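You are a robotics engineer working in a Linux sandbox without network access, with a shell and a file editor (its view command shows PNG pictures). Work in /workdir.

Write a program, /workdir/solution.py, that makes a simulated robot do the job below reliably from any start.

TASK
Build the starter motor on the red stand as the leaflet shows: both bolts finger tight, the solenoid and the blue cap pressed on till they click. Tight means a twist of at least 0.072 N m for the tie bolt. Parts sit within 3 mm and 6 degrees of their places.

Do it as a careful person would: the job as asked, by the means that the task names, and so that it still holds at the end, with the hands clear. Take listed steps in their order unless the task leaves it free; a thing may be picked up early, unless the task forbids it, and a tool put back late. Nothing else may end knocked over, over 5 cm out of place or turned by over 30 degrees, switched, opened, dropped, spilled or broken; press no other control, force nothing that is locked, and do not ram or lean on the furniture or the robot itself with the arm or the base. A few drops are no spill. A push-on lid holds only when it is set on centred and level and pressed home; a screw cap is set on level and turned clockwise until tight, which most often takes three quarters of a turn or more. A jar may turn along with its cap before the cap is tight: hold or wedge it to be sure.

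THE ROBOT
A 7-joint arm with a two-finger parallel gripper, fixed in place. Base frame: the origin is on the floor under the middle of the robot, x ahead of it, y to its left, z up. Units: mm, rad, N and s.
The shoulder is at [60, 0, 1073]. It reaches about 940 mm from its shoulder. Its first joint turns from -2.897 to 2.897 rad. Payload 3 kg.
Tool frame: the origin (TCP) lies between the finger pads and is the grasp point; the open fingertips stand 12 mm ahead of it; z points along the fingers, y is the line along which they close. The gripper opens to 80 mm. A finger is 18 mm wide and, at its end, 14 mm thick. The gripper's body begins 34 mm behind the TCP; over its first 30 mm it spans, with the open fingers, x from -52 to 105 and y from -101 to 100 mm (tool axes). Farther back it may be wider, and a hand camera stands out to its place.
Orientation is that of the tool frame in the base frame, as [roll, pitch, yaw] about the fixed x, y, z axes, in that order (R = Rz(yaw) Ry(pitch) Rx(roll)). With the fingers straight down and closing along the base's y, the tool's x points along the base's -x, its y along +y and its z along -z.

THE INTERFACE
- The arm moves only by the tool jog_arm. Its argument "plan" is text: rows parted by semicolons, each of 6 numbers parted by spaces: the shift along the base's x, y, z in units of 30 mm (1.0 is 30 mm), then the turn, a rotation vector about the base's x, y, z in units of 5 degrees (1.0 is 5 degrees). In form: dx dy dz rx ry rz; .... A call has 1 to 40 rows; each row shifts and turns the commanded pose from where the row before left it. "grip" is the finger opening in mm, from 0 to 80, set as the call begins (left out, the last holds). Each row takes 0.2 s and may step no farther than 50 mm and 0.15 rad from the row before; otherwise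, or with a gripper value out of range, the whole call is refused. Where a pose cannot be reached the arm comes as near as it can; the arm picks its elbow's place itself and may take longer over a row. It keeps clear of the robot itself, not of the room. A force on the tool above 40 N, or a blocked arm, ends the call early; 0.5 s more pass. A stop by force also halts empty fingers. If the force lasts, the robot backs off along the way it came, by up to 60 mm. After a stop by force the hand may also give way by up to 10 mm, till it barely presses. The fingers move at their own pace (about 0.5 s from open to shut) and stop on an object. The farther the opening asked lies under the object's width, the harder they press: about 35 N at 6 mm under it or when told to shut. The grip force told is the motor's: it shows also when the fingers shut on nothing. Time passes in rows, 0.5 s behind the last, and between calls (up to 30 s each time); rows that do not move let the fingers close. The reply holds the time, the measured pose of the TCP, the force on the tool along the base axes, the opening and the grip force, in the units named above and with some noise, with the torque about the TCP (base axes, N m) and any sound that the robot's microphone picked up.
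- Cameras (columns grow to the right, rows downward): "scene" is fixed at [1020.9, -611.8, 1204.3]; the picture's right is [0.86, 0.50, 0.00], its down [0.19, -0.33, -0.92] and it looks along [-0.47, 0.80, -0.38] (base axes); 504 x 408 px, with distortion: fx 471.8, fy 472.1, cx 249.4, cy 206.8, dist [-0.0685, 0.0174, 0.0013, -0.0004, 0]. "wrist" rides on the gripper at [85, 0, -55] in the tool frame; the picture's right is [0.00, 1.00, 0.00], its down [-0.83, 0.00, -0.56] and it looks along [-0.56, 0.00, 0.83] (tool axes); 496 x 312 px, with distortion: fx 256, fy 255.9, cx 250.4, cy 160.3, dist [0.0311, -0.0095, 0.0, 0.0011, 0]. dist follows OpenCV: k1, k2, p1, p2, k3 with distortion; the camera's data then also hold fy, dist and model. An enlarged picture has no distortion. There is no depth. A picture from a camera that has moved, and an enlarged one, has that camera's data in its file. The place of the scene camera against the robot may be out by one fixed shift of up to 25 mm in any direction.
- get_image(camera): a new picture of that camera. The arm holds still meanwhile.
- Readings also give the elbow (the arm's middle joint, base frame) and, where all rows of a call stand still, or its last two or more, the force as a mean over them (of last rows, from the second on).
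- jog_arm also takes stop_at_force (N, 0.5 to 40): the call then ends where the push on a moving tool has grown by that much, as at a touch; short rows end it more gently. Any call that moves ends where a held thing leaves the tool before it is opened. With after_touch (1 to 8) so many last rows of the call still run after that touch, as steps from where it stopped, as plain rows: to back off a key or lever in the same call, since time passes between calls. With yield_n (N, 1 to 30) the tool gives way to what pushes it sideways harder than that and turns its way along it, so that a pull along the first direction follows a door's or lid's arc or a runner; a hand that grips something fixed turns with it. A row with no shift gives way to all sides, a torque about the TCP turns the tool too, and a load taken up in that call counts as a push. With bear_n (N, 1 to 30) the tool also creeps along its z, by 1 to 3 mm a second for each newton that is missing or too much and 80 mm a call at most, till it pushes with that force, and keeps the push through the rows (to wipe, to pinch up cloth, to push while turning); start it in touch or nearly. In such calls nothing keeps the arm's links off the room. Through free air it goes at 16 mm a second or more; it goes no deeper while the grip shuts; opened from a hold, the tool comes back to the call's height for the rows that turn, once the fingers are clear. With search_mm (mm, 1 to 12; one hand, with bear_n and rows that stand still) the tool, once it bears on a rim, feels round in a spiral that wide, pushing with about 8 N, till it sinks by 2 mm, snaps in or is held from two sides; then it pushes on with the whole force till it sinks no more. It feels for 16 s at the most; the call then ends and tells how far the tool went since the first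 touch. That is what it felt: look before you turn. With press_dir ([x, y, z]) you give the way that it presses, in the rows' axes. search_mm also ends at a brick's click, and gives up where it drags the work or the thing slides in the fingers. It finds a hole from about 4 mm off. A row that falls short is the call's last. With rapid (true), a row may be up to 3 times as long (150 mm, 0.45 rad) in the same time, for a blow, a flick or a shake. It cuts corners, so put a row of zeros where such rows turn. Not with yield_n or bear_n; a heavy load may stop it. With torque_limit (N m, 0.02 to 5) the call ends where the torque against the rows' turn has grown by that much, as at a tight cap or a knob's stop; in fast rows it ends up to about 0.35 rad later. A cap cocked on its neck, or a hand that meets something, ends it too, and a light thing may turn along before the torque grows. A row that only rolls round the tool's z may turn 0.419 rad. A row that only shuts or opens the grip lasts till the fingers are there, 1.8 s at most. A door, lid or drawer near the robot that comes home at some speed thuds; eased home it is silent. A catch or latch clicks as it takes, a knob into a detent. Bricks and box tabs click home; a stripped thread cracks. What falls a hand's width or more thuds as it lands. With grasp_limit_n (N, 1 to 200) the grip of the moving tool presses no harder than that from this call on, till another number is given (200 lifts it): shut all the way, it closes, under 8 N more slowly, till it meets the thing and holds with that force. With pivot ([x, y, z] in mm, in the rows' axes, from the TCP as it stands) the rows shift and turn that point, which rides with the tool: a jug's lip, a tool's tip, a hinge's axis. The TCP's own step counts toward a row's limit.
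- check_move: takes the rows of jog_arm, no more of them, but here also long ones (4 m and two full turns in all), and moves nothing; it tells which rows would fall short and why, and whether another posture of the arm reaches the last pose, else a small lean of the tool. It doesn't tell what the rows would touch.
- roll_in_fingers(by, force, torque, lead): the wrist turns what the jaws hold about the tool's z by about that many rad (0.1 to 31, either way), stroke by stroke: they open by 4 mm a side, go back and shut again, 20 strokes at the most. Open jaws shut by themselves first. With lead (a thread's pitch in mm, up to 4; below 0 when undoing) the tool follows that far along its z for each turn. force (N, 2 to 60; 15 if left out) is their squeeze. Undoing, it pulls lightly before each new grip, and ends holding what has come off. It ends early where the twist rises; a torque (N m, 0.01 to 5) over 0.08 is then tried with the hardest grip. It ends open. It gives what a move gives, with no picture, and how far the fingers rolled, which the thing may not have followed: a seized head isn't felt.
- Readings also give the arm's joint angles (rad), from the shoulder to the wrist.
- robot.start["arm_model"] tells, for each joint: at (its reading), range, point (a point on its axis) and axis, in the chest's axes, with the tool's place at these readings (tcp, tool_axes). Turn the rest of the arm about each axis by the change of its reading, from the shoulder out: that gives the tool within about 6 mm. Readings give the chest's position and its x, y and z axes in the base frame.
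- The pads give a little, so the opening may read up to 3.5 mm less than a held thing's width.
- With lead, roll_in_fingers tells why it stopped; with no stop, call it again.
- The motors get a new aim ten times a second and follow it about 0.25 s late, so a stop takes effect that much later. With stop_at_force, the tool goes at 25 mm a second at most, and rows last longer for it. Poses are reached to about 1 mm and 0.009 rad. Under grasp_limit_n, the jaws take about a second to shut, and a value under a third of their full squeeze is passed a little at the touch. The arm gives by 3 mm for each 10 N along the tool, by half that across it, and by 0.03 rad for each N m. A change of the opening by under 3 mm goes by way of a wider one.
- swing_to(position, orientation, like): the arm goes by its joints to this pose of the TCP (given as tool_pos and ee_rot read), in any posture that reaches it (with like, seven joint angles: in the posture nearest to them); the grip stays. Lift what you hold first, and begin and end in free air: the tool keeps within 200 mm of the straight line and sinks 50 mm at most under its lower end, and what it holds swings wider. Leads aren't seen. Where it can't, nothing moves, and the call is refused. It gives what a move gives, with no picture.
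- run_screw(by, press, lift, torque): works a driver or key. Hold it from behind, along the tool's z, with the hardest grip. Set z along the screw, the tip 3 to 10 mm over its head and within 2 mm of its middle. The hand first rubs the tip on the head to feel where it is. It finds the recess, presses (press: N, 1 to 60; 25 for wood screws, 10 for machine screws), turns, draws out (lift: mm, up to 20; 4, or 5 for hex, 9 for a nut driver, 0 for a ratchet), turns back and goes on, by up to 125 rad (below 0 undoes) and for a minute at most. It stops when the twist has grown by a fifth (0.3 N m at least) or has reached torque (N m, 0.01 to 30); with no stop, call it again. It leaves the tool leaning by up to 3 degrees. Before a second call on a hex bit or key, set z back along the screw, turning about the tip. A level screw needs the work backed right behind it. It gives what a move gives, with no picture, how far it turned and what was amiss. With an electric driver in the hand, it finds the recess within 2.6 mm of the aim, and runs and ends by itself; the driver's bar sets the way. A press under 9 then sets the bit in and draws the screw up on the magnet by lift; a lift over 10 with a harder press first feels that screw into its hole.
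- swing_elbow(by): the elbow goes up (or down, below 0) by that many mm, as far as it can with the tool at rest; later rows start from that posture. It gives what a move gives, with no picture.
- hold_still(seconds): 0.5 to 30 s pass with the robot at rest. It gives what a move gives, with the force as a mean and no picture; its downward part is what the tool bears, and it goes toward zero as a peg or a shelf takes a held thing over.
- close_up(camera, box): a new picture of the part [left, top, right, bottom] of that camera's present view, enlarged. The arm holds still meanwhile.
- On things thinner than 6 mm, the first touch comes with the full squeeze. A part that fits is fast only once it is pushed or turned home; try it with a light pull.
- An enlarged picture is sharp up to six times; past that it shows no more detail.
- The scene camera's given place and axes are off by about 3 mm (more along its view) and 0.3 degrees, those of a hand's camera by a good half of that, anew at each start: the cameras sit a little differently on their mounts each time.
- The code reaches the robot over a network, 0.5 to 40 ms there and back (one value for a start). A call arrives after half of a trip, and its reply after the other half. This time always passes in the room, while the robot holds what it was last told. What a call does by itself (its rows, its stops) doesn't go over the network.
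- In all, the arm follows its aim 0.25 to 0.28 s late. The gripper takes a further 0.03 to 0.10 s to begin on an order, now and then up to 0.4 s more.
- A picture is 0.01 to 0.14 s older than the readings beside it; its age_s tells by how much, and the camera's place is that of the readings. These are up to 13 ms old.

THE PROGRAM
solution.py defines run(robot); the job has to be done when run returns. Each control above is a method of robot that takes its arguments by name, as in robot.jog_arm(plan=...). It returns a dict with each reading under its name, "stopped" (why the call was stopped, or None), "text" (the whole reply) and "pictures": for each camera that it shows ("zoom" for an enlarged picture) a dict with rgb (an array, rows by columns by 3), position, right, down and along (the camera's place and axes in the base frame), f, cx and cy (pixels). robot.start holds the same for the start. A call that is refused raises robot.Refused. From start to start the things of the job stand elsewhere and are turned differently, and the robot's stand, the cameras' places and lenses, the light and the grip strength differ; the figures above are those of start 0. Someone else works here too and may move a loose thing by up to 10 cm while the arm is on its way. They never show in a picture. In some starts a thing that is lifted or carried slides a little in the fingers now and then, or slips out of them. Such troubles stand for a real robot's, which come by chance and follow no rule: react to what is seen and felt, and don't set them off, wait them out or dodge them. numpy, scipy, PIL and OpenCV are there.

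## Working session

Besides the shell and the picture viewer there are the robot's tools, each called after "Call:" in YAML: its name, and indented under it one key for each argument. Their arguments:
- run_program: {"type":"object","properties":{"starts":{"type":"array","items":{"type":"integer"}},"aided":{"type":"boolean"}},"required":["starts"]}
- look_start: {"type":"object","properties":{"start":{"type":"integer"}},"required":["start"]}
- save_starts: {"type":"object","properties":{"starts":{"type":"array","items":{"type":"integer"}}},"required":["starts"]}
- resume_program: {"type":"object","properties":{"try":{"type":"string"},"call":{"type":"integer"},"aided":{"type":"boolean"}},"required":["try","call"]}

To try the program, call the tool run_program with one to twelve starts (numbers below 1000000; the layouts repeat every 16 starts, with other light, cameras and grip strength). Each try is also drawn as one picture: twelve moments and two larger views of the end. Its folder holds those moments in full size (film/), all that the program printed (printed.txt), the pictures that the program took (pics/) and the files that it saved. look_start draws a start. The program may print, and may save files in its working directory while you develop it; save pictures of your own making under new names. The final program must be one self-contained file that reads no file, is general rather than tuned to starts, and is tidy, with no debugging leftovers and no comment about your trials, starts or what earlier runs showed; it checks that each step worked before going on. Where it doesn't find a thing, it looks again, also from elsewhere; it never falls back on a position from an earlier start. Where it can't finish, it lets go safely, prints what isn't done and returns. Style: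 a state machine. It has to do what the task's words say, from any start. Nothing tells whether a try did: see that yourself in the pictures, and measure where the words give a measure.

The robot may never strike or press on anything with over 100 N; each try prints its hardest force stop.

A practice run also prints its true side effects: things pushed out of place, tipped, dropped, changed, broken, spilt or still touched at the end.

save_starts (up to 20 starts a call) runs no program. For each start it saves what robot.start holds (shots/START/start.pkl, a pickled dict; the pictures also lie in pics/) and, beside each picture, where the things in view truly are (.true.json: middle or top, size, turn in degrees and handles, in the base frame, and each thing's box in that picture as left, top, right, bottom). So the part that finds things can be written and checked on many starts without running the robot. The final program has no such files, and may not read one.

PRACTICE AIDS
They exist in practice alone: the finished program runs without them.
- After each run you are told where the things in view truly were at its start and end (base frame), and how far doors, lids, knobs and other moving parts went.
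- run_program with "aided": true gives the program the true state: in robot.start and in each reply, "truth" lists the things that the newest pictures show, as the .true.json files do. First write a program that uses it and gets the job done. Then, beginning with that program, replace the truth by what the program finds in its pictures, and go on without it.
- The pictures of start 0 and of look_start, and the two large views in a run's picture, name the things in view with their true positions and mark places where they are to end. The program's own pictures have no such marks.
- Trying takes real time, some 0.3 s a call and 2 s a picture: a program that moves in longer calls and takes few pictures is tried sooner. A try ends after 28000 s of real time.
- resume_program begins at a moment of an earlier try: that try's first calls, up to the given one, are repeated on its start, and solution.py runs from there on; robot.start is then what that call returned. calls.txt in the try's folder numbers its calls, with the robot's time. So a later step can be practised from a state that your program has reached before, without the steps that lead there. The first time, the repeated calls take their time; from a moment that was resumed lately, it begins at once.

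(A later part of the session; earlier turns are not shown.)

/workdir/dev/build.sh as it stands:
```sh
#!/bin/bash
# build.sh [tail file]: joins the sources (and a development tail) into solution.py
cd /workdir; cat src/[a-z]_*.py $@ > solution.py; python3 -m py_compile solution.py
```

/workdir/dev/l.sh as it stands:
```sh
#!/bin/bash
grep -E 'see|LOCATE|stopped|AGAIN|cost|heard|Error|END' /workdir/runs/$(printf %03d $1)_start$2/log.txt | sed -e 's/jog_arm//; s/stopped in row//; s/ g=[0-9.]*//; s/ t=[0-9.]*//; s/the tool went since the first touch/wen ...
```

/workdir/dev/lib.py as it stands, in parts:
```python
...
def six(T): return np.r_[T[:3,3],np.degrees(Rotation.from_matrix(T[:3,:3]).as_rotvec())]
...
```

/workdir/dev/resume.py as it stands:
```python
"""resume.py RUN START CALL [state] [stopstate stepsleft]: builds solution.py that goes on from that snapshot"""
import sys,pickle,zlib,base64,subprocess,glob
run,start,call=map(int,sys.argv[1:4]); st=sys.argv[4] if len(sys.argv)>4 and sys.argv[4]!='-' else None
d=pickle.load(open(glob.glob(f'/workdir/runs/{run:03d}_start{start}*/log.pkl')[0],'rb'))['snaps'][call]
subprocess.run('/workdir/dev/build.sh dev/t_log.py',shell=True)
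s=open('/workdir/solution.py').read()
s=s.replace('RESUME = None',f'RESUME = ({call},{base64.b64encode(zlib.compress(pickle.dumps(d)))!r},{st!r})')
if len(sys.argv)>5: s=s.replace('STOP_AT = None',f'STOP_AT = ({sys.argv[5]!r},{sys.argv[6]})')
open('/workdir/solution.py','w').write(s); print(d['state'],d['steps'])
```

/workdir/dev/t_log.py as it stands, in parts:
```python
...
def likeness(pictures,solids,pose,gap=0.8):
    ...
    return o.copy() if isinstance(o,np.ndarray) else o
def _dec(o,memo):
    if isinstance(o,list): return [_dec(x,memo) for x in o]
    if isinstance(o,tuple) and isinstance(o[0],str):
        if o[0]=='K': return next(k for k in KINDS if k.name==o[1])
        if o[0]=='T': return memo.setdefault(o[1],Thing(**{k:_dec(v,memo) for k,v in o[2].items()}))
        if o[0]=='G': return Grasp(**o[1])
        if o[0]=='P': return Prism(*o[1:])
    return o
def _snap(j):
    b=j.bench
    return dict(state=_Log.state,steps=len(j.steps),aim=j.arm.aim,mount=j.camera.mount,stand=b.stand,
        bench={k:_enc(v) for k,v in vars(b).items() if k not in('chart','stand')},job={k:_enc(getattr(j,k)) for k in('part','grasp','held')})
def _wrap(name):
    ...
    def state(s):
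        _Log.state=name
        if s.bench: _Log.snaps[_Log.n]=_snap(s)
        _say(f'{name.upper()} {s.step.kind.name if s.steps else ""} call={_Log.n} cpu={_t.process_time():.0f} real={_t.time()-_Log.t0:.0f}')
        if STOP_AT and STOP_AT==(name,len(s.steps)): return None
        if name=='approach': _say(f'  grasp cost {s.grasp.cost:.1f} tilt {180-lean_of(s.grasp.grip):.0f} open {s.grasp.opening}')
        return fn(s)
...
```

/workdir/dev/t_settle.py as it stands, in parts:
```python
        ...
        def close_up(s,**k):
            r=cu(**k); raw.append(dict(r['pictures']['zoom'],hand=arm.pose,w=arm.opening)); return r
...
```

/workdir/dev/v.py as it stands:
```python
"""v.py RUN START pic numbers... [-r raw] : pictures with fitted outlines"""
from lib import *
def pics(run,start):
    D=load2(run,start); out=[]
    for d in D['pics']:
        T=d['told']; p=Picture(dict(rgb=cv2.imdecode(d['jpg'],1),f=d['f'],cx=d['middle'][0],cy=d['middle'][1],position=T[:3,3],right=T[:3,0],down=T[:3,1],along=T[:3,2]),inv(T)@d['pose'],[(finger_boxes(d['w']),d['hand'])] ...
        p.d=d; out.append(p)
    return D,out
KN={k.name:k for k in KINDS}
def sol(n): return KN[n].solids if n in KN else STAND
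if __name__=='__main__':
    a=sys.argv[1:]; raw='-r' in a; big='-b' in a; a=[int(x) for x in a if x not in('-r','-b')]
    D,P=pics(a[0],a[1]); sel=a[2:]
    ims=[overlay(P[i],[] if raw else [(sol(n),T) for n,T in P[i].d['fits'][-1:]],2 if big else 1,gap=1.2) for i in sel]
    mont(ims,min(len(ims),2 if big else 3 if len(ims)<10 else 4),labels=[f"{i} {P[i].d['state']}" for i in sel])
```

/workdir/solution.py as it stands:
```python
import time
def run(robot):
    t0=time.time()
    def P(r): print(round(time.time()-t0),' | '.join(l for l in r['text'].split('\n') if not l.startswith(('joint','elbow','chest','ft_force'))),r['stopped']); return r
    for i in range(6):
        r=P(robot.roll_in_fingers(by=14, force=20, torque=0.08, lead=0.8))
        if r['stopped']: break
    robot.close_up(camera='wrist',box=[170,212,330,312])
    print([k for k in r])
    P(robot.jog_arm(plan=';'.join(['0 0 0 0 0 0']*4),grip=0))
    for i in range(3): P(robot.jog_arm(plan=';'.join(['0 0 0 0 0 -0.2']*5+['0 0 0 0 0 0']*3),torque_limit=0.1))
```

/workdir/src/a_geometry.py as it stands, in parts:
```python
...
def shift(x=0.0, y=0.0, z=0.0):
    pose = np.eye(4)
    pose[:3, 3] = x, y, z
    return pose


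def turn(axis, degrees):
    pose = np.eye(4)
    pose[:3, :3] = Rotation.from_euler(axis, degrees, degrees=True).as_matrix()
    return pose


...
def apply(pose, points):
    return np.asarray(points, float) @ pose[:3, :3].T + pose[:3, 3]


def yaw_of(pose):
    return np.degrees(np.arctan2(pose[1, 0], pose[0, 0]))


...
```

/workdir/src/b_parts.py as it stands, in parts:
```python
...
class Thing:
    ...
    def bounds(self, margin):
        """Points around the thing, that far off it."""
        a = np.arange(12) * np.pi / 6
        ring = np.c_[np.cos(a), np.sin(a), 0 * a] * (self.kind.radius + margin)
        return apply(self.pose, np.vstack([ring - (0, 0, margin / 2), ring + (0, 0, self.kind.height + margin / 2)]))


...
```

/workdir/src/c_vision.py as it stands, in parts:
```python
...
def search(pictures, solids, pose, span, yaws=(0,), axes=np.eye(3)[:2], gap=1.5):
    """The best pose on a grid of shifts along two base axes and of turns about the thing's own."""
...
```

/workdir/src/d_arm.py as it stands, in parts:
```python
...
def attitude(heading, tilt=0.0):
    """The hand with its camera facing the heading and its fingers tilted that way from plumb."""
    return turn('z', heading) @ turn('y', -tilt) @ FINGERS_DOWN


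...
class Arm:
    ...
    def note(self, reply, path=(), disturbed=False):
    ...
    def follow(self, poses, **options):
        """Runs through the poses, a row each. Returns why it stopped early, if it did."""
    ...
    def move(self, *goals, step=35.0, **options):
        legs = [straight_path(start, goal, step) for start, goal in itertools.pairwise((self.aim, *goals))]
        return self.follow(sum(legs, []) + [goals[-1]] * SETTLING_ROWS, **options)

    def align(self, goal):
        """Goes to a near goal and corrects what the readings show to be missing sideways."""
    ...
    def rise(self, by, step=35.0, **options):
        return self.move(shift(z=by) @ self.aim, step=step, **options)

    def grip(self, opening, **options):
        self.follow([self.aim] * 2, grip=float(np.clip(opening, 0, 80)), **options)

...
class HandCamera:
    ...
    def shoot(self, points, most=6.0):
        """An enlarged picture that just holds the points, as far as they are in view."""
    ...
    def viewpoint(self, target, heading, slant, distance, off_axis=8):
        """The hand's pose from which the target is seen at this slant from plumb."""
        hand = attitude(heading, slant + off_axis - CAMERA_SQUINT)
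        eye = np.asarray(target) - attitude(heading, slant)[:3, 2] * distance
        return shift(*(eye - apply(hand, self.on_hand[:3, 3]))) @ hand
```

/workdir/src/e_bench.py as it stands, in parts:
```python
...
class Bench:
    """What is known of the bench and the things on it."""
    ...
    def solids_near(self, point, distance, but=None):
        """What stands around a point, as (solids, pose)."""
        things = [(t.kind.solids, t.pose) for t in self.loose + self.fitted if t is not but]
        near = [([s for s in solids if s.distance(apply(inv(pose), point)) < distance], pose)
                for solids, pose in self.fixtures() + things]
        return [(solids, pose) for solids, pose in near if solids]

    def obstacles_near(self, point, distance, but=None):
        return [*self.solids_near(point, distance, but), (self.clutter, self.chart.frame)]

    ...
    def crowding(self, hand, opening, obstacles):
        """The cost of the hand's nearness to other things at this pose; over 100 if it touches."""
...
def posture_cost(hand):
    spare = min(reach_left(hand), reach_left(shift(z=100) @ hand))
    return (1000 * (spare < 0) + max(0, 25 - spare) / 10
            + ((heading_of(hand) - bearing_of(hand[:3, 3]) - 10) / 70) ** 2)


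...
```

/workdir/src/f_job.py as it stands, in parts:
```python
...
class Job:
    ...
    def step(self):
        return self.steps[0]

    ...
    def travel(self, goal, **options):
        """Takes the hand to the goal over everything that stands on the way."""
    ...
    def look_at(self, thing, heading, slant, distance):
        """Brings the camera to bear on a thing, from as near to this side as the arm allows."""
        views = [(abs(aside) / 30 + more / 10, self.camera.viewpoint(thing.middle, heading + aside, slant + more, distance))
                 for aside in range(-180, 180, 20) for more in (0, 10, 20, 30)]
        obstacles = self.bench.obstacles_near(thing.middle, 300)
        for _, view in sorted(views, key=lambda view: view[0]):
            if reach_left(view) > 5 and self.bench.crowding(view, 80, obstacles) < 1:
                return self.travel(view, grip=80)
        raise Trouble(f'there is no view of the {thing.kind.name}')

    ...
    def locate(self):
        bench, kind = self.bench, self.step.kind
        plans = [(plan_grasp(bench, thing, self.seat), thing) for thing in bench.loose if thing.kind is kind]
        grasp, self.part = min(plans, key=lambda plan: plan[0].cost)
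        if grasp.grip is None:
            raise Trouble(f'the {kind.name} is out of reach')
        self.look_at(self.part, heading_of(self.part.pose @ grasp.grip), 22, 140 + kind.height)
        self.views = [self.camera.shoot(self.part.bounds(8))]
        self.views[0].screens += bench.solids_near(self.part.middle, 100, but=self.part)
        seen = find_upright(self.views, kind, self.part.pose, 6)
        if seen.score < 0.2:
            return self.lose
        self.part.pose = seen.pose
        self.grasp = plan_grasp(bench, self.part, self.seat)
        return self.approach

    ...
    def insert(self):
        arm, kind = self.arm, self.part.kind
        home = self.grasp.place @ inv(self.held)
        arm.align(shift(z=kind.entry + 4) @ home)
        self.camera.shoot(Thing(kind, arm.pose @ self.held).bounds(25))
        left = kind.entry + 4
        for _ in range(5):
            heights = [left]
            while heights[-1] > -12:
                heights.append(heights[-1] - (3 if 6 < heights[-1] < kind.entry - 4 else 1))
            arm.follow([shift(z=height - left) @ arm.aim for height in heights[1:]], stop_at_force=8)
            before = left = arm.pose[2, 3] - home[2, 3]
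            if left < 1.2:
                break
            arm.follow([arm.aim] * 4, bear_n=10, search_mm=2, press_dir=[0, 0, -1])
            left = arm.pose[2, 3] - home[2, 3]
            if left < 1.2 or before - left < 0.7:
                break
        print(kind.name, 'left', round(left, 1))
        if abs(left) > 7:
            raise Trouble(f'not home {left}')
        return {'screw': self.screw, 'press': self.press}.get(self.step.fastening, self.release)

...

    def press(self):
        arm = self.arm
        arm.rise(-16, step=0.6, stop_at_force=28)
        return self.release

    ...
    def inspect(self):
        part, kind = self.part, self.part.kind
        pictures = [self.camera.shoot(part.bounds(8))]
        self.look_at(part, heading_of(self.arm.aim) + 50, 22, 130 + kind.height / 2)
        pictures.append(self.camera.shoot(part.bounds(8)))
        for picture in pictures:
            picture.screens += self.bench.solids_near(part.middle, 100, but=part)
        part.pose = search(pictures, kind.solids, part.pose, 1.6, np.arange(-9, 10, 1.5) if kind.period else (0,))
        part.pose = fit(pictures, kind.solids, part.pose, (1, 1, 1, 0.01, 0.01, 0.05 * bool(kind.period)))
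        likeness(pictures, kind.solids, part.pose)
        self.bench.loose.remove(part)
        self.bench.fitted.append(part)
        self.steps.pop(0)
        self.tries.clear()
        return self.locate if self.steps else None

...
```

Call:
resume_program:
  try: "016_start4"
  call: 292

```text
start 4: the program ran to its end; ended at 732 s after 8 calls; force stops 0; side effects: sm bolt0 is still touched; picture: runs/017_start4/film.png
truly, at the start (base frame, mm): pinion drive middle [279.0, 438.0, 770.0], turned 33.0 degrees; planet carrier middle [109.0, 668.0, 772.0], turned -124.0 degrees; planet gear middle [192.0, 336.0, 746.0], turned 162.0 degrees; planet gear middle [457.0, 586.0, 746.0], turned 75.0 degrees; planet gear middle [242.0, 394.0, 746.0], turned 163.0 degrees; ring gear middle [555.0, 389.0, 762.0], turned 144.0 degrees; bearing disc middle [485.0, 235.0, 746.0], turned 152.0 degrees; rewound armature middle [229.0, 682.0, 822.0], turned -45.0 degrees; field yoke middle [519.0, 477.0, 774.0], turned -45.0 degrees; brush ring middle [626.0, 46.0, 748.0], turned 52.0 degrees; rear bracket middle [320.0, 257.0, 754.0], turned -49.0 degrees; solenoid core middle [522.0, 309.0, 768.0], turned 20.0 degrees; return spring middle [255.0, 595.0, 802.0], turned -68.0 degrees; tie bolt middle [270.0, 643.0, 818.0], turned -45.0 degrees; tie bolt middle [303.0, 610.0, 818.0], turned -45.0 degrees; solenoid can middle [516.0, 112.0, 781.0], turned -178.0 degrees
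truly, at the end (base frame, mm): ring gear middle [385.0, 435.0, 835.0], turned 84.0 degrees; rewound armature middle [385.0, 434.0, 893.0], turned -90.0 degrees; field yoke middle [385.0, 435.0, 886.0], turned -44.0 degrees; rear bracket middle [385.0, 434.0, 935.0], turned -45.0 degrees; solenoid core middle [522.0, 309.0, 768.0], turned 20.0 degrees; return spring middle [255.0, 595.0, 802.0], turned -68.0 degrees; tie bolt middle [412.0, 461.0, 876.0], turned 9.0 degrees; tie bolt middle [303.0, 610.0, 818.0], turned -45.0 degrees; solenoid can middle [516.0, 112.0, 781.0], turned -178.0 degrees; dust cap middle [654.0, 183.0, 747.0], turned -26.0 degrees; leaflet middle [652.0, 616.0, 873.0], turned -48.0 degrees
33 time_s: 642.9 | tool_pos: [409.8, 459.5, 959.5] | ee_rot: [-2.939, -0.012, -0.73] | mean force: [-0.06, 0.25, 0.09] | wrist_torque: [-0.02, -0.01, 0.03] | gripper_width: 16.6 | grip_force: 0.0 | fingers rolled: 13.998 | strokes: 6 None
61 time_s: 692.3 | tool_pos: [409.7, 459.0, 959.1] | ee_rot: [-3.101, 0.21, -2.166] | mean force: [-0.1, -0.15, 0.06] | wrist_torque: [0.0, 0.0, -0.03] | gripper_width: 17.1 | grip_force: 0.0 | fingers rolled: 13.998 | strokes: 6 None
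80 time_s: 724.1 | tool_pos: [408.0, 458.2, 961.6] | ee_rot: [-2.965, 0.124, -1.408] | mean force: [-2.81, -1.56, 5.16] | wrist_torque: [0.02, -0.01, 0.0] | gripper_width: 0.0 | grip_force: 21.6 | fingers rolled: 1.763 | strokes: 3 | stopped: the grip shut on nothing the grip shut on nothing
['stopped', 'text', 'time_s', 'tool_pos', 'ee_rot', 'ft_force', 'mean force', 'wrist_torque', 'gripper_width', 'grip_force', 'joint angles', 'elbow', 'chest position', 'chest axes', 'fingers rolled', 'strokes', 'pictures']
81 time_s: 725.4 | tool_pos: [407.9, 458.4, 961.6] | ee_rot: [-2.965, 0.124, -1.408] | mean force: [-0.13, -0.23, 0.46] | wrist_torque: [0.0, 0.01, 0.0] | gripper_width: 0.0 | grip_force: 22.0 None
83 time_s: 727.5 | tool_pos: [407.9, 458.5, 961.7] | ee_rot: [-2.964, 0.124, -1.492] | mean force: [-0.07, -0.06, 0.04] | wrist_torque: [0.02, 0.01, 0.0] | gripper_width: 0.0 | grip_force: 22.5 None
84 time_s: 729.7 | tool_pos: [408.2, 458.4, 961.7] | ee_rot: [-2.965, 0.124, -1.583] | mean force: [-0.05, -0.22, 0.03] | wrist_torque: [0.01, 0.01, 0.0] | gripper_width: 0.0 | grip_force: 21.3 None
85 time_s: 731.8 | tool_pos: [408.0, 458.5, 961.7] | ee_rot: [-2.965, 0.125, -1.672] | mean force: [-0.1, -0.09, 0.26] | wrist_torque: [0.0, -0.04, 0.01] | gripper_width: 0.0 | grip_force: 21.8 None
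```

```bash
cd /workdir/src; python3 - <<'E'
s=open('f_job.py').read()
a=s.index("        return {'screw'"); b=s.index("    def press")
s=s[:a]+'''        return {'press': self.press}.get(self.step.fastening, self.release)

    def screw(self):
        arm, bolt = self.arm, self.part
        head = apply(bolt.pose, (0, 0, BOLT.tips + 12.5))
        hand = min((shift(*head) @ attitude(yaw_of(bolt.pose) + 30 + 60 * k) for k in range(6)), key=posture_cost)
        self.travel(shift(z=15) @ hand, grip=18)
        arm.move(hand, step=3, stop_at_force=5)
        arm.align(hand)
        for _ in range(5):
            stopped = arm.note(self.robot.roll_in_fingers(by=12.566, force=20, torque=0.1, lead=1.0), disturbed=True)
            pictures = [self.camera.shoot(bolt.bounds(8)[12:])]
            bolt.pose = search(pictures, BOLT.solids, bolt.pose, 3, np.arange(0, 60, 3), axes=np.array([(0, 0, 1), (0, 0, 0.1)]))
            likeness(pictures, BOLT.solids, bolt.pose)
            if stopped:
                break
        arm.grip(0)
        for _ in range(6):
            arm.follow([arm.aim @ turn('z', k) for k in (1, 2, 3, 3, 3, 3)], torque_limit=0.15)
            print(arm.reply['wrist_torque'], arm.reply['ee_rot'], arm.opening)
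        return None

'''+s[b:]
s=s.replace('''        self.bench.loose.remove(part)
        self.bench.fitted''','''        if self.step.fastening == 'screw':
            return self.screw
        self.bench.loose.remove(part)
        self.bench.fitted''')
s=s.replace("self.camera.viewpoint(thing.middle,","self.camera.viewpoint(apply(thing.pose, (0, 0, thing.kind.tips)),").replace("22, 140 + kind.height)","22, 160 + kind.height - kind.tips)").replace("22, 130 + kind.height / 2)","22, 130 + kind.height - kind.tips)")
open('f_job.py','w').write(s)
E
cd ..; python3 dev/resume.py 16 4 292 release
```

```text
screw 6
```

Call:
resume_program:
  try: "016_start4"
  call: 292

```text
start 4: the program ran to its end; ended at 767 s after 25 calls; force stops 0; side effects: sm bolt0 is still touched; picture: runs/018_start4/film.png
truly, at the start (base frame, mm): pinion drive middle [279.0, 438.0, 770.0], turned 33.0 degrees; planet carrier middle [109.0, 668.0, 772.0], turned -124.0 degrees; planet gear middle [192.0, 336.0, 746.0], turned 162.0 degrees; planet gear middle [457.0, 586.0, 746.0], turned 75.0 degrees; planet gear middle [242.0, 394.0, 746.0], turned 163.0 degrees; ring gear middle [555.0, 389.0, 762.0], turned 144.0 degrees; bearing disc middle [485.0, 235.0, 746.0], turned 152.0 degrees; rewound armature middle [229.0, 682.0, 822.0], turned -45.0 degrees; field yoke middle [519.0, 477.0, 774.0], turned -45.0 degrees; brush ring middle [626.0, 46.0, 748.0], turned 52.0 degrees; rear bracket middle [320.0, 257.0, 754.0], turned -49.0 degrees; solenoid core middle [522.0, 309.0, 768.0], turned 20.0 degrees; return spring middle [255.0, 595.0, 802.0], turned -68.0 degrees; tie bolt middle [270.0, 643.0, 818.0], turned -45.0 degrees; tie bolt middle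 [303.0, 610.0, 818.0], turned -45.0 degrees; solenoid can middle [516.0, 112.0, 781.0], turned -178.0 degrees
truly, at the end (base frame, mm): ring gear middle [385.0, 435.0, 834.0], turned 84.0 degrees; rewound armature middle [385.0, 435.0, 893.0], turned -90.0 degrees; field yoke middle [385.0, 435.0, 886.0], turned -44.0 degrees; rear bracket middle [385.0, 436.0, 936.0], turned -46.0 degrees; solenoid core middle [522.0, 309.0, 768.0], turned 20.0 degrees; return spring middle [255.0, 595.0, 802.0], turned -68.0 degrees; tie bolt middle [411.0, 461.0, 875.0], turned -108.0 degrees; tie bolt middle [303.0, 610.0, 818.0], turned -45.0 degrees; solenoid can middle [516.0, 112.0, 781.0], turned -178.0 degrees; dust cap middle [654.0, 183.0, 747.0], turned -26.0 degrees; leaflet middle [652.0, 616.0, 873.0], turned -48.0 degrees
[-0.04, 0.04, 0.05] [3.138, 0.01, -2.203] 9.0
[0.0, 0.03, 0.06] [3.14, 0.009, -2.253] 9.0
[-0.04, 0.02, 0.09] [3.14, 0.009, -2.307] 9.0
[0.01, 0.0, 0.08] [3.14, 0.009, -2.356] 9.0
[0.02, 0.01, 0.04] [3.14, 0.009, -2.407] 9.0
[0.04, -0.03, 0.08] [3.14, 0.009, -2.459] 9.0
```

```bash
cd /workdir; cut -c1-260 runs/018_start4/log.txt | tail -n +5
```

```text
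INSPECT tie bolt call=296 cpu=0 real=3
    #298 jog_arm 18 {'grip': 80} t=592.1 p=[409.7, 489.6, 1014.3] F=[0.2, 0.1, 0.8] w=80.1 g=0.0 
  see [0, 1] 0.55 stand[-0.97 38.89 67.68 0.87 0.41 -4.56] 
SCREW tie bolt call=299 cpu=1 real=7
    #300 jog_arm 16 {'grip': 18} t=596.9 p=[409.9, 461.1, 973.3] F=[0.0, 1.0, 0.8] w=17.9 g=0.1 
    #301 jog_arm 9 {'stop_at_force': 5} t=599.2 p=[410.2, 460.9, 958.8] F=[-1.0, -0.3, -0.5] w=17.9 g=0.0 
    #302 jog_arm 4 {} t=600.5 p=[410.2, 461.0, 958.9] F=[-0.1, -0.9, 0.2] w=17.9 g=0.2 
    #303 roll_in_fingers 1 {'by': 12.566, 'force': 20, 'torque': 0.1, 'lead': 1.0} t=646.8 p=[411.6, 461.2, 957.5] F=[0.0, 1.0, 0.0] w=17.1 g=0.0 fingers rolled: 12.566 | strokes: 5
  see [2] 0.53 stand[-0.97 38.89 65.43 0.87 0.41 -4.56] 
    #305 roll_in_fingers 1 {'by': 12.566, 'force': 20, 'torque': 0.1, 'lead': 1.0} t=693.0 p=[412.2, 461.7, 956.2] F=[-0.6, 0.2, -0.7] w=17.0 g=0.0 fingers rolled: 12.566 | strokes: 5
  see [3] 0.54 stand[-0.97 38.89 63.48 0.87 0.41 -4.56] 
    #307 roll_in_fingers 1 {'by': 12.566, 'force': 20, 'torque': 0.1, 'lead': 1.0} t=739.3 p=[411.8, 460.9, 954.0] F=[0.7, 0.6, 0.7] w=15.8 g=0.0 fingers rolled: 12.566 | strokes: 5
  see [4] 0.52 stand[-0.97 38.89 61.38 0.87 0.41 -4.56] 
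    #309 roll_in_fingers 1 {'by': 12.566, 'force': 20, 'torque': 0.1, 'lead': 1.0} t=752.5 p=[411.6, 460.6, 954.1] F=[-0.7, -0.2, 0.1] w=15.9 g=0.0 fingers rolled: 0.593 | strokes: 2 | stopped: the twist at the wrist rose to the torque asked for
  see [5] 0.55 stand[-0.97 38.89 61.38 0.96 0.07 16.44] 
    #311 jog_arm 2 {'grip': 0.0} t=753.8 p=[411.6, 460.6, 954.1] F=[-0.1, 0.8, 0.4] w=9.0 g=28.4 
    #312 jog_arm 6 {'torque_limit': 0.15} t=756.0 p=[411.6, 460.6, 954.1] F=[-0.2, 0.7, 0.4] w=9.0 g=28.4 
    #313 jog_arm 6 {'torque_limit': 0.15} t=758.1 p=[411.6, 460.7, 954.1] F=[-0.9, -3.6, 0.5] w=9.0 g=28.1 
    #314 jog_arm 6 {'torque_limit': 0.15} t=760.2 p=[411.5, 460.7, 954.1] F=[-1.0, -0.4, -0.5] w=9.0 g=28.5 
    #315 jog_arm 6 {'torque_limit': 0.15} t=762.3 p=[411.5, 460.7, 954.1] F=[0.0, -0.4, 0.2] w=9.0 g=27.3 
    #316 jog_arm 6 {'torque_limit': 0.15} t=764.8 p=[411.5, 460.7, 954.1] F=[-0.2, -0.5, 1.1] w=9.0 g=27.8 
    #317 jog_arm 6 {'torque_limit': 0.15} t=767.0 p=[411.5, 460.7, 954.1] F=[0.1, -0.6, 0.1] w=9.0 g=27.9 
END left=6 call=317 cpu=2 real=226
```

```bash
cd /workdir; cat > dev/t_x.py <<'E'
import time, numpy as np
def run(robot):
    t0=time.time()
    def M(n=8):
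        v=np.array([robot.hold_still(seconds=0.5)['wrist_torque'][2] for _ in range(n)]); return f'{v.mean():.3f}+-{v.std():.3f} first {v[:4].mean():.3f}'
    print('now',M())
    for i in range(12):
        r=robot.jog_arm(plan=';'.join(['0 0 0 0 0 -0.6']*4))
        print(i,r['ee_rot'][2],r['wrist_torque'][2],M(),r['gripper_width'],r.get('heard'),r['stopped'],round(time.time()-t0))
        robot.close_up(camera='wrist',box=[200,240,300,303])
    robot.jog_arm(plan=';'.join(['0 0 0 0 0 0']*2),grip=18); print('open',M(16))
E
cp dev/t_x.py solution.py
```

```text
(no output)
```

Call:
resume_program:
  try: "018_start4"
  call: 317

```text
start 4: the program ran to its end; ended at 907 s after 145 calls; force stops 0; side effects: none; picture: runs/019_start4/film.png
truly, at the start (base frame, mm): pinion drive middle [279.0, 438.0, 770.0], turned 33.0 degrees; planet carrier middle [109.0, 668.0, 772.0], turned -124.0 degrees; planet gear middle [192.0, 336.0, 746.0], turned 162.0 degrees; planet gear middle [457.0, 586.0, 746.0], turned 75.0 degrees; planet gear middle [242.0, 394.0, 746.0], turned 163.0 degrees; ring gear middle [555.0, 389.0, 762.0], turned 144.0 degrees; bearing disc middle [485.0, 235.0, 746.0], turned 152.0 degrees; rewound armature middle [229.0, 682.0, 822.0], turned -45.0 degrees; field yoke middle [519.0, 477.0, 774.0], turned -45.0 degrees; brush ring middle [626.0, 46.0, 748.0], turned 52.0 degrees; rear bracket middle [320.0, 257.0, 754.0], turned -49.0 degrees; solenoid core middle [522.0, 309.0, 768.0], turned 20.0 degrees; return spring middle [255.0, 595.0, 802.0], turned -68.0 degrees; tie bolt middle [270.0, 643.0, 818.0], turned -45.0 degrees; tie bolt middle [303.0, 610.0, 818.0], turned -45.0 degrees; solenoid can middle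 [516.0, 112.0, 781.0], turned -178.0 degrees
truly, at the end (base frame, mm): ring gear middle [385.0, 435.0, 835.0], turned 84.0 degrees; field yoke middle [385.0, 435.0, 886.0], turned -44.0 degrees; brush ring middle [385.0, 435.0, 923.0], turned 134.0 degrees; rear bracket middle [385.0, 435.0, 939.0], turned -46.0 degrees; solenoid core middle [522.0, 309.0, 768.0], turned 20.0 degrees; return spring middle [255.0, 595.0, 802.0], turned -68.0 degrees; tie bolt middle [412.0, 461.0, 874.0], turned 105.0 degrees; tie bolt middle [303.0, 610.0, 818.0], turned -45.0 degrees; solenoid can middle [516.0, 112.0, 781.0], turned -178.0 degrees; dust cap middle [654.0, 183.0, 747.0], turned -26.0 degrees; leaflet middle [652.0, 616.0, 873.0], turned -48.0 degrees
now 0.041+-0.016 first 0.045
0 -2.672 0.11 0.071+-0.024 first 0.083 9.2 None None 93
1 -2.876 0.11 0.078+-0.016 first 0.077 9.2 None None 145
2 -3.093 0.16 0.051+-0.021 first 0.065 9.2 None None 192
3 2.983 0.1 0.041+-0.025 first 0.060 9.2 None None 242
4 2.773 0.1 0.050+-0.019 first 0.050 9.1 None None 287
5 2.564 0.09 0.068+-0.023 first 0.080 9.1 None None 333
6 2.36 0.2 0.049+-0.020 first 0.060 9.1 None None 381
7 2.149 0.16 0.071+-0.015 first 0.085 9.1 None None 425
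8 1.939 0.14 0.065+-0.035 first 0.073 9.2 None None 471
9 1.728 0.12 0.036+-0.058 first 0.090 9.2 None None 517
10 1.51 -0.02 0.022+-0.013 first 0.015 9.0 None None 565
11 1.305 -0.04 0.021+-0.020 first 0.020 9.0 None None 622
open 0.003+-0.019 first 0.013
```

```bash
cd /workdir/src; python3 - <<'E'
s=open('f_job.py').read()
a=s.index("    def screw(self)"); b=s.index("    def press")
s=s[:a]+'''    def straddle(self, bolt):
        arm = self.arm
        head = apply(bolt.pose, (0, 0, BOLT.tips + 12.5))
        hand = min((shift(*head) @ attitude(yaw_of(bolt.pose) + 30 + 60 * k) for k in range(6)), key=posture_cost)
        self.travel(shift(z=15) @ hand, grip=18)
        return arm.move(hand, step=3, stop_at_force=5) or arm.align(hand)

    def roll(self, bolt, turns, torque):
        arm = self.arm
        stopped = arm.note(self.robot.roll_in_fingers(by=2 * np.pi * turns, force=20, torque=torque, lead=1.0), disturbed=True)
        pictures = [self.camera.shoot(bolt.bounds(18)[12:])]
        pictures[0].screens += self.bench.solids_near(arm.pose[:3, 3], 100, but=bolt)
        pose = bolt.pose @ shift(z=-arm.reply['fingers rolled'] / 2 / np.pi)
        pose = search(pictures, BOLT.solids, pose, 1.5, np.arange(0, 60, 4))
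        bolt.pose = fit(pictures, BOLT.solids, pose, (0.5, 0.5, 0.5, 0, 0, 0.05))
        likeness(pictures, BOLT.solids, bolt.pose)
        return stopped

    def screw(self):
        bolt = self.part
        self.straddle(bolt)
        turns = (inv(self.seat) @ bolt.pose)[2, 3] - 0.25
        for _ in range(2):
            self.roll(bolt, turns / 2, 0.08)
        self.arm.rise(20)
        self.bench.loose.remove(bolt)
        self.bench.fitted.append(bolt)
        self.steps.pop(0)
        return self.locate if self.step.kind is BOLT else self.tighten

    def tighten(self):
        for torque in (0.06, 0.12, 0.12):
            for bolt in self.bench.fitted[-2:]:
                self.straddle(bolt)
                self.roll(bolt, 0.6, torque)
                self.arm.rise(20)
        return self.locate

'''+s[b:]
open('f_job.py','w').write(s)
E
cd ..; python3 dev/resume.py 18 4 299
```

```text
screw 6
```

Call:
resume_program:
  try: "018_start4"
  call: 299

```text
start 4: the program ran to its end; ended at 1284 s after 174 calls; force stops 0; side effects: none; picture: runs/020_start4/film.png
truly, at the start (base frame, mm): pinion drive middle [279.0, 438.0, 770.0], turned 33.0 degrees; planet carrier middle [109.0, 668.0, 772.0], turned -124.0 degrees; planet gear middle [192.0, 336.0, 746.0], turned 162.0 degrees; planet gear middle [457.0, 586.0, 746.0], turned 75.0 degrees; planet gear middle [242.0, 394.0, 746.0], turned 163.0 degrees; ring gear middle [555.0, 389.0, 762.0], turned 144.0 degrees; bearing disc middle [485.0, 235.0, 746.0], turned 152.0 degrees; rewound armature middle [229.0, 682.0, 822.0], turned -45.0 degrees; field yoke middle [519.0, 477.0, 774.0], turned -45.0 degrees; brush ring middle [626.0, 46.0, 748.0], turned 52.0 degrees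; rear bracket middle [320.0, 257.0, 754.0], turned -49.0 degrees; solenoid core middle [522.0, 309.0, 768.0], turned 20.0 degrees; return spring middle [255.0, 595.0, 802.0], turned -68.0 degrees; tie bolt middle [270.0, 643.0, 818.0], turned -45.0 degrees; tie bolt middle [303.0, 610.0, 818.0], turned -45.0 degrees; solenoid can middle [516.0, 112.0, 781.0], turned -178.0 degrees
truly, at the end (base frame, mm): ring gear middle [385.0, 435.0, 834.0], turned 84.0 degrees; field yoke middle [385.0, 435.0, 886.0], turned -44.0 degrees; rear bracket middle [385.0, 435.0, 934.0], turned -46.0 degrees; tie bolt middle [412.0, 461.0, 875.0], turned -81.0 degrees; tie bolt middle [359.0, 409.0, 875.0], turned -72.0 degrees; solenoid can middle [425.0, 395.0, 853.0], turned -52.0 degrees; dust cap middle [385.0, 435.0, 946.0], turned -10.0 degrees; leaflet middle [652.0, 616.0, 873.0], turned -48.0 degrees
truly, parts that move: tool box lid turns from 0 (shut) to 105 (open) degrees: -0 at the start, -0 to -0 on the way, -0 at the end
tie bolt left 5.2
solenoid core left -0.3
return spring left -0.6
solenoid can left -0.0
blue cap left 1.0
```

```bash
cd /workdir; sed -i 's/see|LOCATE|/see|LOCATE|TIGHTEN|roll_in|/' dev/l.sh; dev/l.sh 20 4 260 | sed "s/'force': 20, //; s/, 'lead': 1.0//; s/the twist at the wrist//"
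```

```text
    #308 roll_in_fingers 1 {'by': np.float64(17.991337431921714), 'torque': 0.08} p=[411.4, 461.5, 955.2] F=[-0.1, -1.0, -0.3] w=17.3 fingers rolled: 17.994 | strokes: 7
  see [0] 0.57 stand[-0.55 38.47 64.88 0.89 -0.37 43.14] 
    #310 roll_in_fingers 1 {'by': np.float64(17.991337431921714), 'torque': 0.08} p=[411.2, 461.2, 953.5] F=[0.1, 0.3, -0.5] w=16.5 fingers rolled: 17.977 | strokes: 7
  see [1] 0.60 stand[-1.58 38.95 62.02 0.32 -0.91 91.41] 
LOCATE tie bolt call=312 cpu=1 real=75
  see [2] 0.27 stand[-181.22 65.10 5.00 0.00 -0.00 27.09] 
  grasp cost 110.7 tilt 0 open 24
  see [3] 0.39 stand[-182.14 64.47 5.01 -0.13 0.55 26.87] 
  see [4] 0.55 stand[-182.84 64.16 5.02 -0.20 0.58 20.87] grip[-0.40 0.56 0.94 -0.23 -0.07 5.88]
  see [5] 0.61 stand[0.17 -37.50 211.63 0.06 0.03 0.25] grip[-0.40 0.59 0.92 -0.22 0.07 5.88]
    #328  29 F8 p=[359.2, 408.7, 959.1] F=[0.0, -0.3, -1.1] w=9.9  13: TOUCH
    #329  4 SEARCH p=[358.8, 408.3, 958.0] F=[0.7, 0.3, -0.9] w=9.8 went: [-0.2, -0.3, -1.2] |  4: SANK; RESET
    #330  18 F8 p=[358.8, 408.3, 958.0] F=[-0.3, -0.4, 0.2] w=9.8  5: TOUCH
    #331  4 SEARCH p=[358.8, 408.3, 957.9] F=[0.2, 0.4, 0.2] w=9.9 went: [0.0, 0.0, -0.1] |  4: SANK; RESET
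  see [6, 7] 0.54 stand[-0.12 -34.62 67.28 1.04 0.29 -8.99] 
    #343 roll_in_fingers 1 {'by': np.float64(16.758727317670377), 'torque': 0.08} p=[358.9, 408.9, 955.5] F=[-0.6, 0.4, 0.2] w=16.2 fingers rolled: 16.755 | strokes: 6
  see [8] 0.58 stand[0.06 -34.36 64.45 1.04 0.31 -9.90] 
    #345 roll_in_fingers 1 {'by': np.float64(16.758727317670377), 'torque': 0.08} p=[359.1, 409.1, 952.6] F=[0.1, 0.2, -0.9] w=16.2 fingers rolled: 16.755 | strokes: 7
  see [9] 0.56 stand[-0.25 -34.52 61.83 0.87 -0.64 43.20] 
TIGHTEN solenoid core call=347 cpu=8 real=220
    #351 roll_in_fingers 1 {'by': 3.7699111843077517, 'torque': 0.06} p=[411.4, 461.3, 952.8] F=[0.3, -0.2, -0.1] w=17.6 fingers rolled: 1.449 | strokes: 3 | stopped:  rose to the torque asked for
  see [10] 0.58 stand[-1.80 39.11 61.74 0.32 -0.91 91.01] 
    #357 roll_in_fingers 1 {'by': 3.7699111843077517, 'torque': 0.06} p=[359.4, 409.1, 951.8] F=[0.8, -0.1, 0.4] w=17.6 fingers rolled: 3.77 | strokes: 3
  see [11] 0.66 stand[-0.28 -34.58 61.21 0.48 -0.97 70.29] 
    #366 roll_in_fingers 1 {'by': 3.7699111843077517, 'torque': 0.12} p=[411.6, 461.2, 951.9] F=[-1.2, 0.8, 0.9] w=16.5 fingers rolled: 0.035 | strokes: 2 | stopped:  rose to the torque asked for
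  see [12] 0.63 stand[-0.70 38.21 61.71 -0.56 -0.78 146.29] 
    #372 roll_in_fingers 1 {'by': 3.7699111843077517, 'torque': 0.12} p=[359.3, 408.5, 951.8] F=[0.4, -0.1, -0.6] w=16.4 fingers rolled: 0.489 | strokes: 2 | stopped:  rose to the torque asked for
  see [13] 0.55 stand[-0.28 -34.52 61.20 -0.02 -1.08 97.83] 
    #380 roll_in_fingers 1 {'by': 3.7699111843077517, 'torque': 0.12} p=[411.2, 459.7, 952.0] F=[-0.8, 0.0, -0.5] w=16.6 fingers rolled: 0.035 | strokes: 2 | stopped:  rose to the torque asked for
  see [14] 0.67 stand[-0.74 38.75 61.58 -0.96 0.04 -157.10] 
    #387 roll_in_fingers 1 {'by': 3.7699111843077517, 'torque': 0.12} p=[359.2, 408.4, 951.7] F=[-0.4, 0.3, -0.6] w=16.5 fingers rolled: 0.035 | strokes: 2 | stopped:  rose to the torque asked for
  see [15] 0.58 stand[-0.23 -34.43 61.25 -0.90 -0.59 153.30] 
LOCATE solenoid core call=389 cpu=11 real=404
  see [16] 0.69 stand[185.15 7.85 0.00 0.00 -0.00 0.00] 
  grasp cost 10.5 tilt 30 open 36
  see [17] 0.61 stand[185.20 7.89 0.04 0.00 0.00 0.00] 
  see [18] 0.57 stand[184.07 8.46 0.04 0.01 0.02 0.00] grip[-0.60 0.78 -0.44 -0.05 0.06 -0.13]
  see [19] 0.65 stand[56.52 -0.23 88.20 -0.12 0.10 59.90] grip[-0.33 0.83 -0.32 -0.05 0.08 -0.13]
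    #405  31 F8 p=[425.8, 395.3, 834.6] F=[-0.6, -0.7, 0.8] w=21.1  24: TOUCH
  see [20, 21] 0.70 stand[56.09 0.28 54.15 -0.08 -0.05 59.91] 
LOCATE return spring call=410 cpu=17 real=434
  see [22] 0.59 stand[-205.49 19.60 52.00 0.00 -0.00 0.00] 
  grasp cost 118.7 tilt 40 open 26
  see [23] 0.26 stand[-205.52 19.70 51.87 0.00 -0.00 0.00] 
  see [24] 0.39 stand[-207.39 18.63 52.00 -0.01 -0.00 0.00] grip[0.34 1.08 -0.32 0.08 0.12 0.05]
  see [25] 0.31 stand[55.38 -0.94 123.18 -0.10 -0.12 45.02] grip[0.24 1.38 -0.35 0.07 0.12 0.05]
    #423  26 F8 p=[425.6, 393.8, 856.7] F=[0.3, -0.9, -0.6] w=10.9  19: TOUCH
  see [26, 27] 0.37 stand[55.42 -0.07 97.55 -0.08 -0.11 45.02] 
LOCATE solenoid can call=428 cpu=22 real=461
  see [28] 0.79 stand[320.86 -135.58 0.00 -0.00 -0.00 48.09] 
  grasp cost 8.2 tilt 30 open 58
  see [29] 0.57 stand[320.93 -135.63 -0.01 0.00 -0.00 48.24] 
  see [30] 0.71 stand[322.26 -135.40 -0.13 0.03 -0.16 54.18] grip[-0.78 -0.27 -0.71 -3.01 -0.50 -5.03]
  see [31] 0.58 stand[56.36 -2.19 131.78 0.18 -0.38 179.88] grip[-0.62 0.15 -0.58 -2.99 -0.70 -5.19]
    #446  38 F8 p=[425.9, 393.9, 863.1] F=[1.5, -1.5, -5.7] w=43.8 heard: snap |  29: TOUCH
    #447  30 F28 p=[426.1, 394.0, 862.4] F=[0.6, -1.2, -2.1] w=43.8  20: TOUCH
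  see [32, 33] 0.65 stand[55.86 -0.02 71.87 0.04 -0.24 173.17] 
LOCATE blue cap call=452 cpu=30 real=503
  see [34] 0.78 stand[367.87 13.30 0.00 0.00 0.00 -0.00] 
  grasp cost 257.8 tilt 0 open 41
  see [35] 0.78 stand[367.79 13.24 -0.14 0.00 0.00 -0.00] 
  see [36] 0.72 stand[368.77 13.41 -0.10 -0.18 0.04 -0.00] grip[-1.14 0.16 0.24 -0.09 0.07 0.04]
  see [37] 0.70 stand[-0.60 -0.88 221.09 -0.08 0.27 15.01] grip[-1.09 0.46 0.27 -0.09 0.37 0.04]
    #467  27 F8 p=[384.3, 433.6, 953.3] F=[0.5, -1.0, 1.9] w=26.1  19: TOUCH
    #468  30 F28 p=[384.4, 434.0, 951.6] F=[-0.3, -0.3, 3.0] w=26.2  23: TOUCH
  see [38, 39] 0.77 stand[-0.22 -0.43 198.86 0.11 -0.06 15.01] 
END left=0 call=473 cpu=34 real=553
```

```bash
cd /workdir; tail -12 runs/020_start4/log.txt | cut -c1-170; cd dev; cat > t1.py <<'E'
from v import *
src=open('t_log.py').read(); exec(src[src.index('def _dec'):src.index('def _snap')])
def restore(s):
    memo={}; b=Bench(s['stand'])
    for k,v in s['bench'].items(): setattr(b,k,_dec(v,memo))
    return b,{k:_dec(v,memo) for k,v in s['job'].items()}
def why(b,hand,op,but):
    out=[]
    for sol_,pose in b.obstacles_near(hand[:3,3],200,but):
        c=b.crowding(hand,op,[(sol_,pose)])-b.crowding(hand,op,[])
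        if c>1: out.append((len(sol_),six(inv(b.stand)@pose)[:3].round().tolist(),round(c)))
    return out
if __name__=='__main__':
  for r in (16,20):
    D,P=pics(r,4)
    for c,s in D['snaps'].items():
        b,j=restore(s)
        if s['state']=='approach' and j['grasp'].cost>20:
            g=j['grasp']; t=j['part']; print(t.kind.name,posture_cost(t.pose@g.grip),why(b,t.pose@g.grip,g.opening,t),why(b,g.place@g.grip,t.kind.width+6,t))
  print([(c.corners+[-520,-260]).tolist() for c in b.clutter])
E
python3 t1.py; python3 v.py 20 4 23 24 30 36 38 39
```

```text
    #464 jog_arm 4 {} t=1265.7 p=[384.4, 434.6, 967.8] F=[0.1, -0.1, -1.0] w=26.1 g=28.1 
    #465 jog_arm 4 {} t=1267.0 p=[384.3, 433.6, 967.8] F=[-0.3, 0.4, 0.0] w=26.1 g=27.6 
    #467 jog_arm 27 {'stop_at_force': 8} t=1271.4 p=[384.3, 433.6, 953.3] F=[0.5, -1.0, 1.9] w=26.1 g=28.7 stopped in row 19: TOUCH
PRESS blue cap call=467 cpu=34 real=529
    #468 jog_arm 30 {'stop_at_force': 28} t=1276.5 p=[384.4, 434.0, 951.6] F=[-0.3, -0.3, 3.0] w=26.2 g=27.8 stopped in row 23: TOUCH
RELEASE blue cap call=468 cpu=34 real=547
    #469 jog_arm 2 {'grip': 33.0} t=1277.7 p=[384.3, 434.1, 950.4] F=[0.2, -0.5, 0.1] w=33.3 g=0.0 
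    #470 jog_arm 9 {} t=1280.0 p=[384.0, 433.5, 977.6] F=[1.1, 0.3, 0.5] w=33.3 g=0.0 
INSPECT blue cap call=470 cpu=34 real=550
    #472 jog_arm 16 {'grip': 80} t=1283.8 p=[381.3, 462.1, 1010.0] F=[0.0, 0.1, 0.2] w=80.0 g=0.0 
  see [38, 39] 0.77 stand[-0.22 -0.43 198.86 0.11 -0.06 15.01] 
END left=0 call=473 cpu=34 real=553
rear bracket 0.04287295253414745 [] [(1, [-0.0, -1.0, 98.0], 126)]
tie bolt 0.008148655339429156 [] [(3, [-0.0, -1.0, 180.0], 111)]
return spring 0.10005925428848121 [] [(1, [56.0, 0.0, 54.0], 110)]
blue cap 0.0014344179657491101 [] [(1, [-0.0, -1.0, 98.0], 118), (3, [-0.0, -1.0, 180.0], 138)]
[[[524.0, 282.0], [426.0, 339.0], [409.0, 339.0], [410.0, 311.0], [424.0, 289.0], [495.0, 263.0], [507.0, 263.0], [524.0, 271.0]], [[-260.0, 339.0], [-333.0, 308.0], [-387.0, 269.0], [-387.0, 259.0], [-286.0, 251.0], [-251.0, 249.0], [-233.0, 258.0], [-228.0, 268.0], [-228.0, 339.0]], [[273.0, 339.0], [-161.0, 339.0], [-157.0, 269.0], [-156.0, 254.0], [-153.0, 235.0], [240.0, 212.0], [265.0, 215.0]]]
```

View /workdir/tmp/m.png

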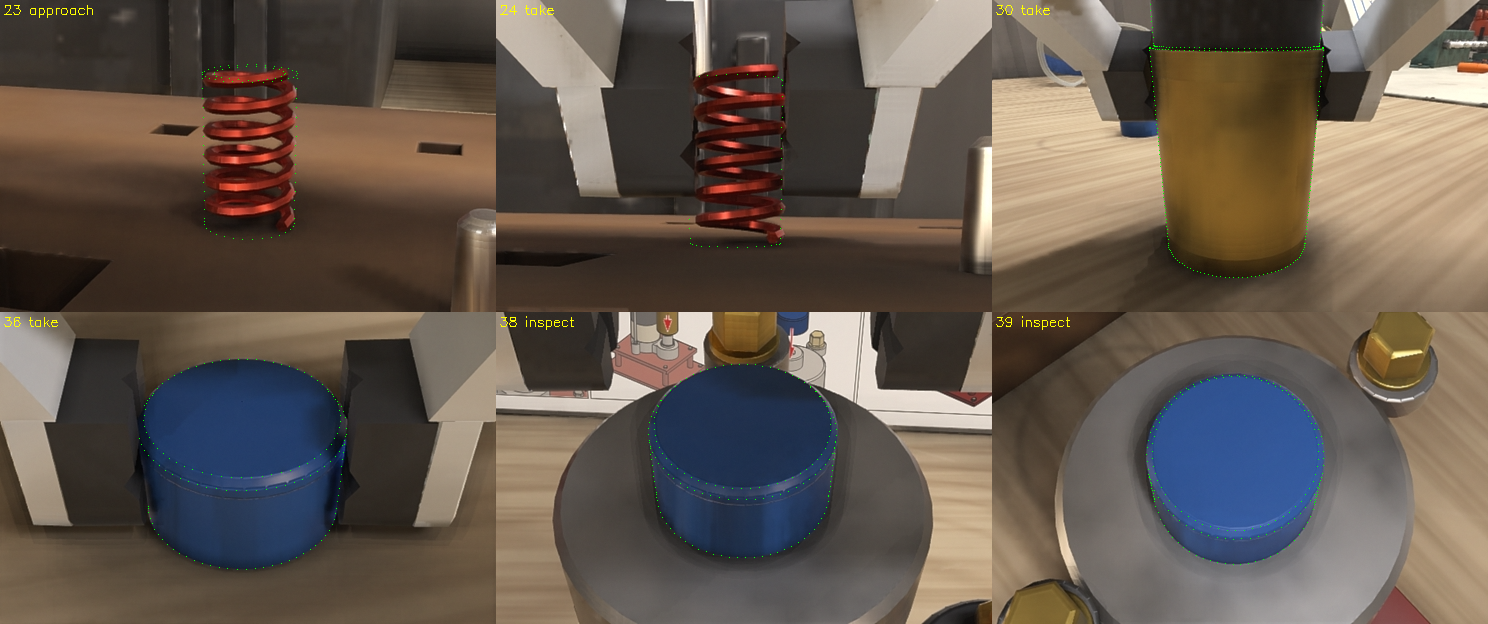

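```bash
cd /workdir; cat > dev/t_x.py <<'E'
def run(robot):
    arm=Arm(robot)
    def P(t): r=arm.reply; print(t,r['tool_pos'],r['ft_force'],r.get('mean force'),r['gripper_width'],r.get('heard'),r['stopped'])
    top=shift(384.4,434.9,953+12.3)@attitude(-45)
    arm.move(shift(z=60)@top,grip=40); 
    g=shift(384.4,434.9,953.5)@attitude(45)
    arm.move(shift(z=30)@g); arm.move(g,step=3,stop_at_force=5); P('down'); arm.grip(0); P('grip')
    arm.rise(1.5,0.5); P('pull 1.5'); arm.rise(1.5,0.5); P('pull 3'); arm.rise(-3,0.5); P('back'); arm.grip(36); arm.rise(25); arm.grip(0)
    arm.rise(-20,1,stop_at_force=4); P('touch')
    for i in range(10): 
        if arm.rise(-1,1): P('stop'); break
        P(i)
    arm.rise(30)
E
dev/build.sh dev/t_x.py
```

```text
(no output)
```

Call:
resume_program:
  try: "020_start4"
  call: 473

```text
start 4: the program ran to its end; ended at 1330 s after 23 calls; force stops 0; side effects: none; picture: runs/021_start4/film.png
truly, at the start (base frame, mm): pinion drive middle [279.0, 438.0, 770.0], turned 33.0 degrees; planet carrier middle [109.0, 668.0, 772.0], turned -124.0 degrees; planet gear middle [192.0, 336.0, 746.0], turned 162.0 degrees; planet gear middle [457.0, 586.0, 746.0], turned 75.0 degrees; planet gear middle [242.0, 394.0, 746.0], turned 163.0 degrees; ring gear middle [555.0, 389.0, 762.0], turned 144.0 degrees; bearing disc middle [485.0, 235.0, 746.0], turned 152.0 degrees; rewound armature middle [229.0, 682.0, 822.0], turned -45.0 degrees; field yoke middle [519.0, 477.0, 774.0], turned -45.0 degrees; brush ring middle [626.0, 46.0, 748.0], turned 52.0 degrees; rear bracket middle [320.0, 257.0, 754.0], turned -49.0 degrees; solenoid core middle [522.0, 309.0, 768.0], turned 20.0 degrees; return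 spring middle [255.0, 595.0, 802.0], turned -68.0 degrees; tie bolt middle [270.0, 643.0, 818.0], turned -45.0 degrees; tie bolt middle [303.0, 610.0, 818.0], turned -45.0 degrees; solenoid can middle [516.0, 112.0, 781.0], turned -178.0 degrees
truly, at the end (base frame, mm): ring gear middle [385.0, 435.0, 834.0], turned 84.0 degrees; field yoke middle [385.0, 435.0, 886.0], turned -44.0 degrees; rear bracket middle [385.0, 435.0, 934.0], turned -46.0 degrees; tie bolt middle [412.0, 461.0, 875.0], turned -81.0 degrees; tie bolt middle [359.0, 409.0, 875.0], turned -72.0 degrees; solenoid can middle [425.0, 395.0, 853.0], turned -52.0 degrees; dust cap middle [385.0, 435.0, 946.0], turned -10.0 degrees; leaflet middle [652.0, 616.0, 873.0], turned -48.0 degrees
truly, parts that move: tool box lid turns from 0 (shut) to 105 (open) degrees: -0 at the start, -0 to -0 on the way, -0 at the end
down [384.6, 434.7, 953.4] [0.4, -0.3, 0.8] [-0.03, 0.1, -0.03] 39.9 None None
grip [384.6, 434.7, 953.5] [0.2, 0.2, 0.1] [0.08, 0.0, 0.04] 25.9 None None
pull 1.5 [384.6, 434.9, 955.6] [0.0, 1.0, 0.8] [0.15, -0.06, -0.05] 25.9 None None
pull 3 [384.5, 435.0, 957.1] [-0.1, -1.0, -0.3] [-0.18, 0.0, -0.09] 25.9 None None
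back [384.4, 434.7, 954.1] [2.9, -0.2, 0.1] [2.67, -0.39, 0.54] 25.9 None None
touch [384.3, 434.2, 965.7] [-0.5, 0.3, -0.4] None 0.2 snap stopped in row 16: the force on the tool changed by as much as was asked; the commanded pose now lies on the row's line, as far along as the tool got
0 [384.3, 434.3, 965.7] [-1.4, 0.5, 2.8] [-0.41, -0.9, 2.57] 0.2 None None
1 [384.3, 434.3, 965.7] [-0.6, -1.5, 5.8] [-0.66, -1.38, 5.32] 0.2 None None
2 [384.3, 434.3, 965.6] [-1.0, -6.1, 10.0] [-1.69, -5.06, 8.68] 0.2 None None
3 [384.3, 434.3, 965.6] [-0.9, -1.8, 11.2] [-1.03, -2.73, 10.29] 0.2 None None
4 [384.3, 434.3, 965.6] [-0.9, -3.1, 13.1] [-1.27, -3.46, 12.96] 0.2 None None
5 [384.3, 434.3, 965.5] [-1.3, -5.1, 14.8] [-1.55, -4.08, 15.56] 0.2 None None
6 [384.3, 434.3, 965.5] [-0.1, -2.1, 18.1] [-1.28, -1.81, 17.51] 0.2 None None
7 [384.3, 434.3, 965.5] [-2.6, -6.7, 20.4] [-2.46, -5.59, 20.99] 0.2 None None
8 [384.3, 434.4, 965.5] [-3.0, -8.0, 24.5] [-3.01, -9.28, 24.34] 0.2 None None
9 [384.3, 434.4, 965.4] [-2.3, -7.0, 25.5] [-3.16, -7.02, 25.97] 0.2 None None
```

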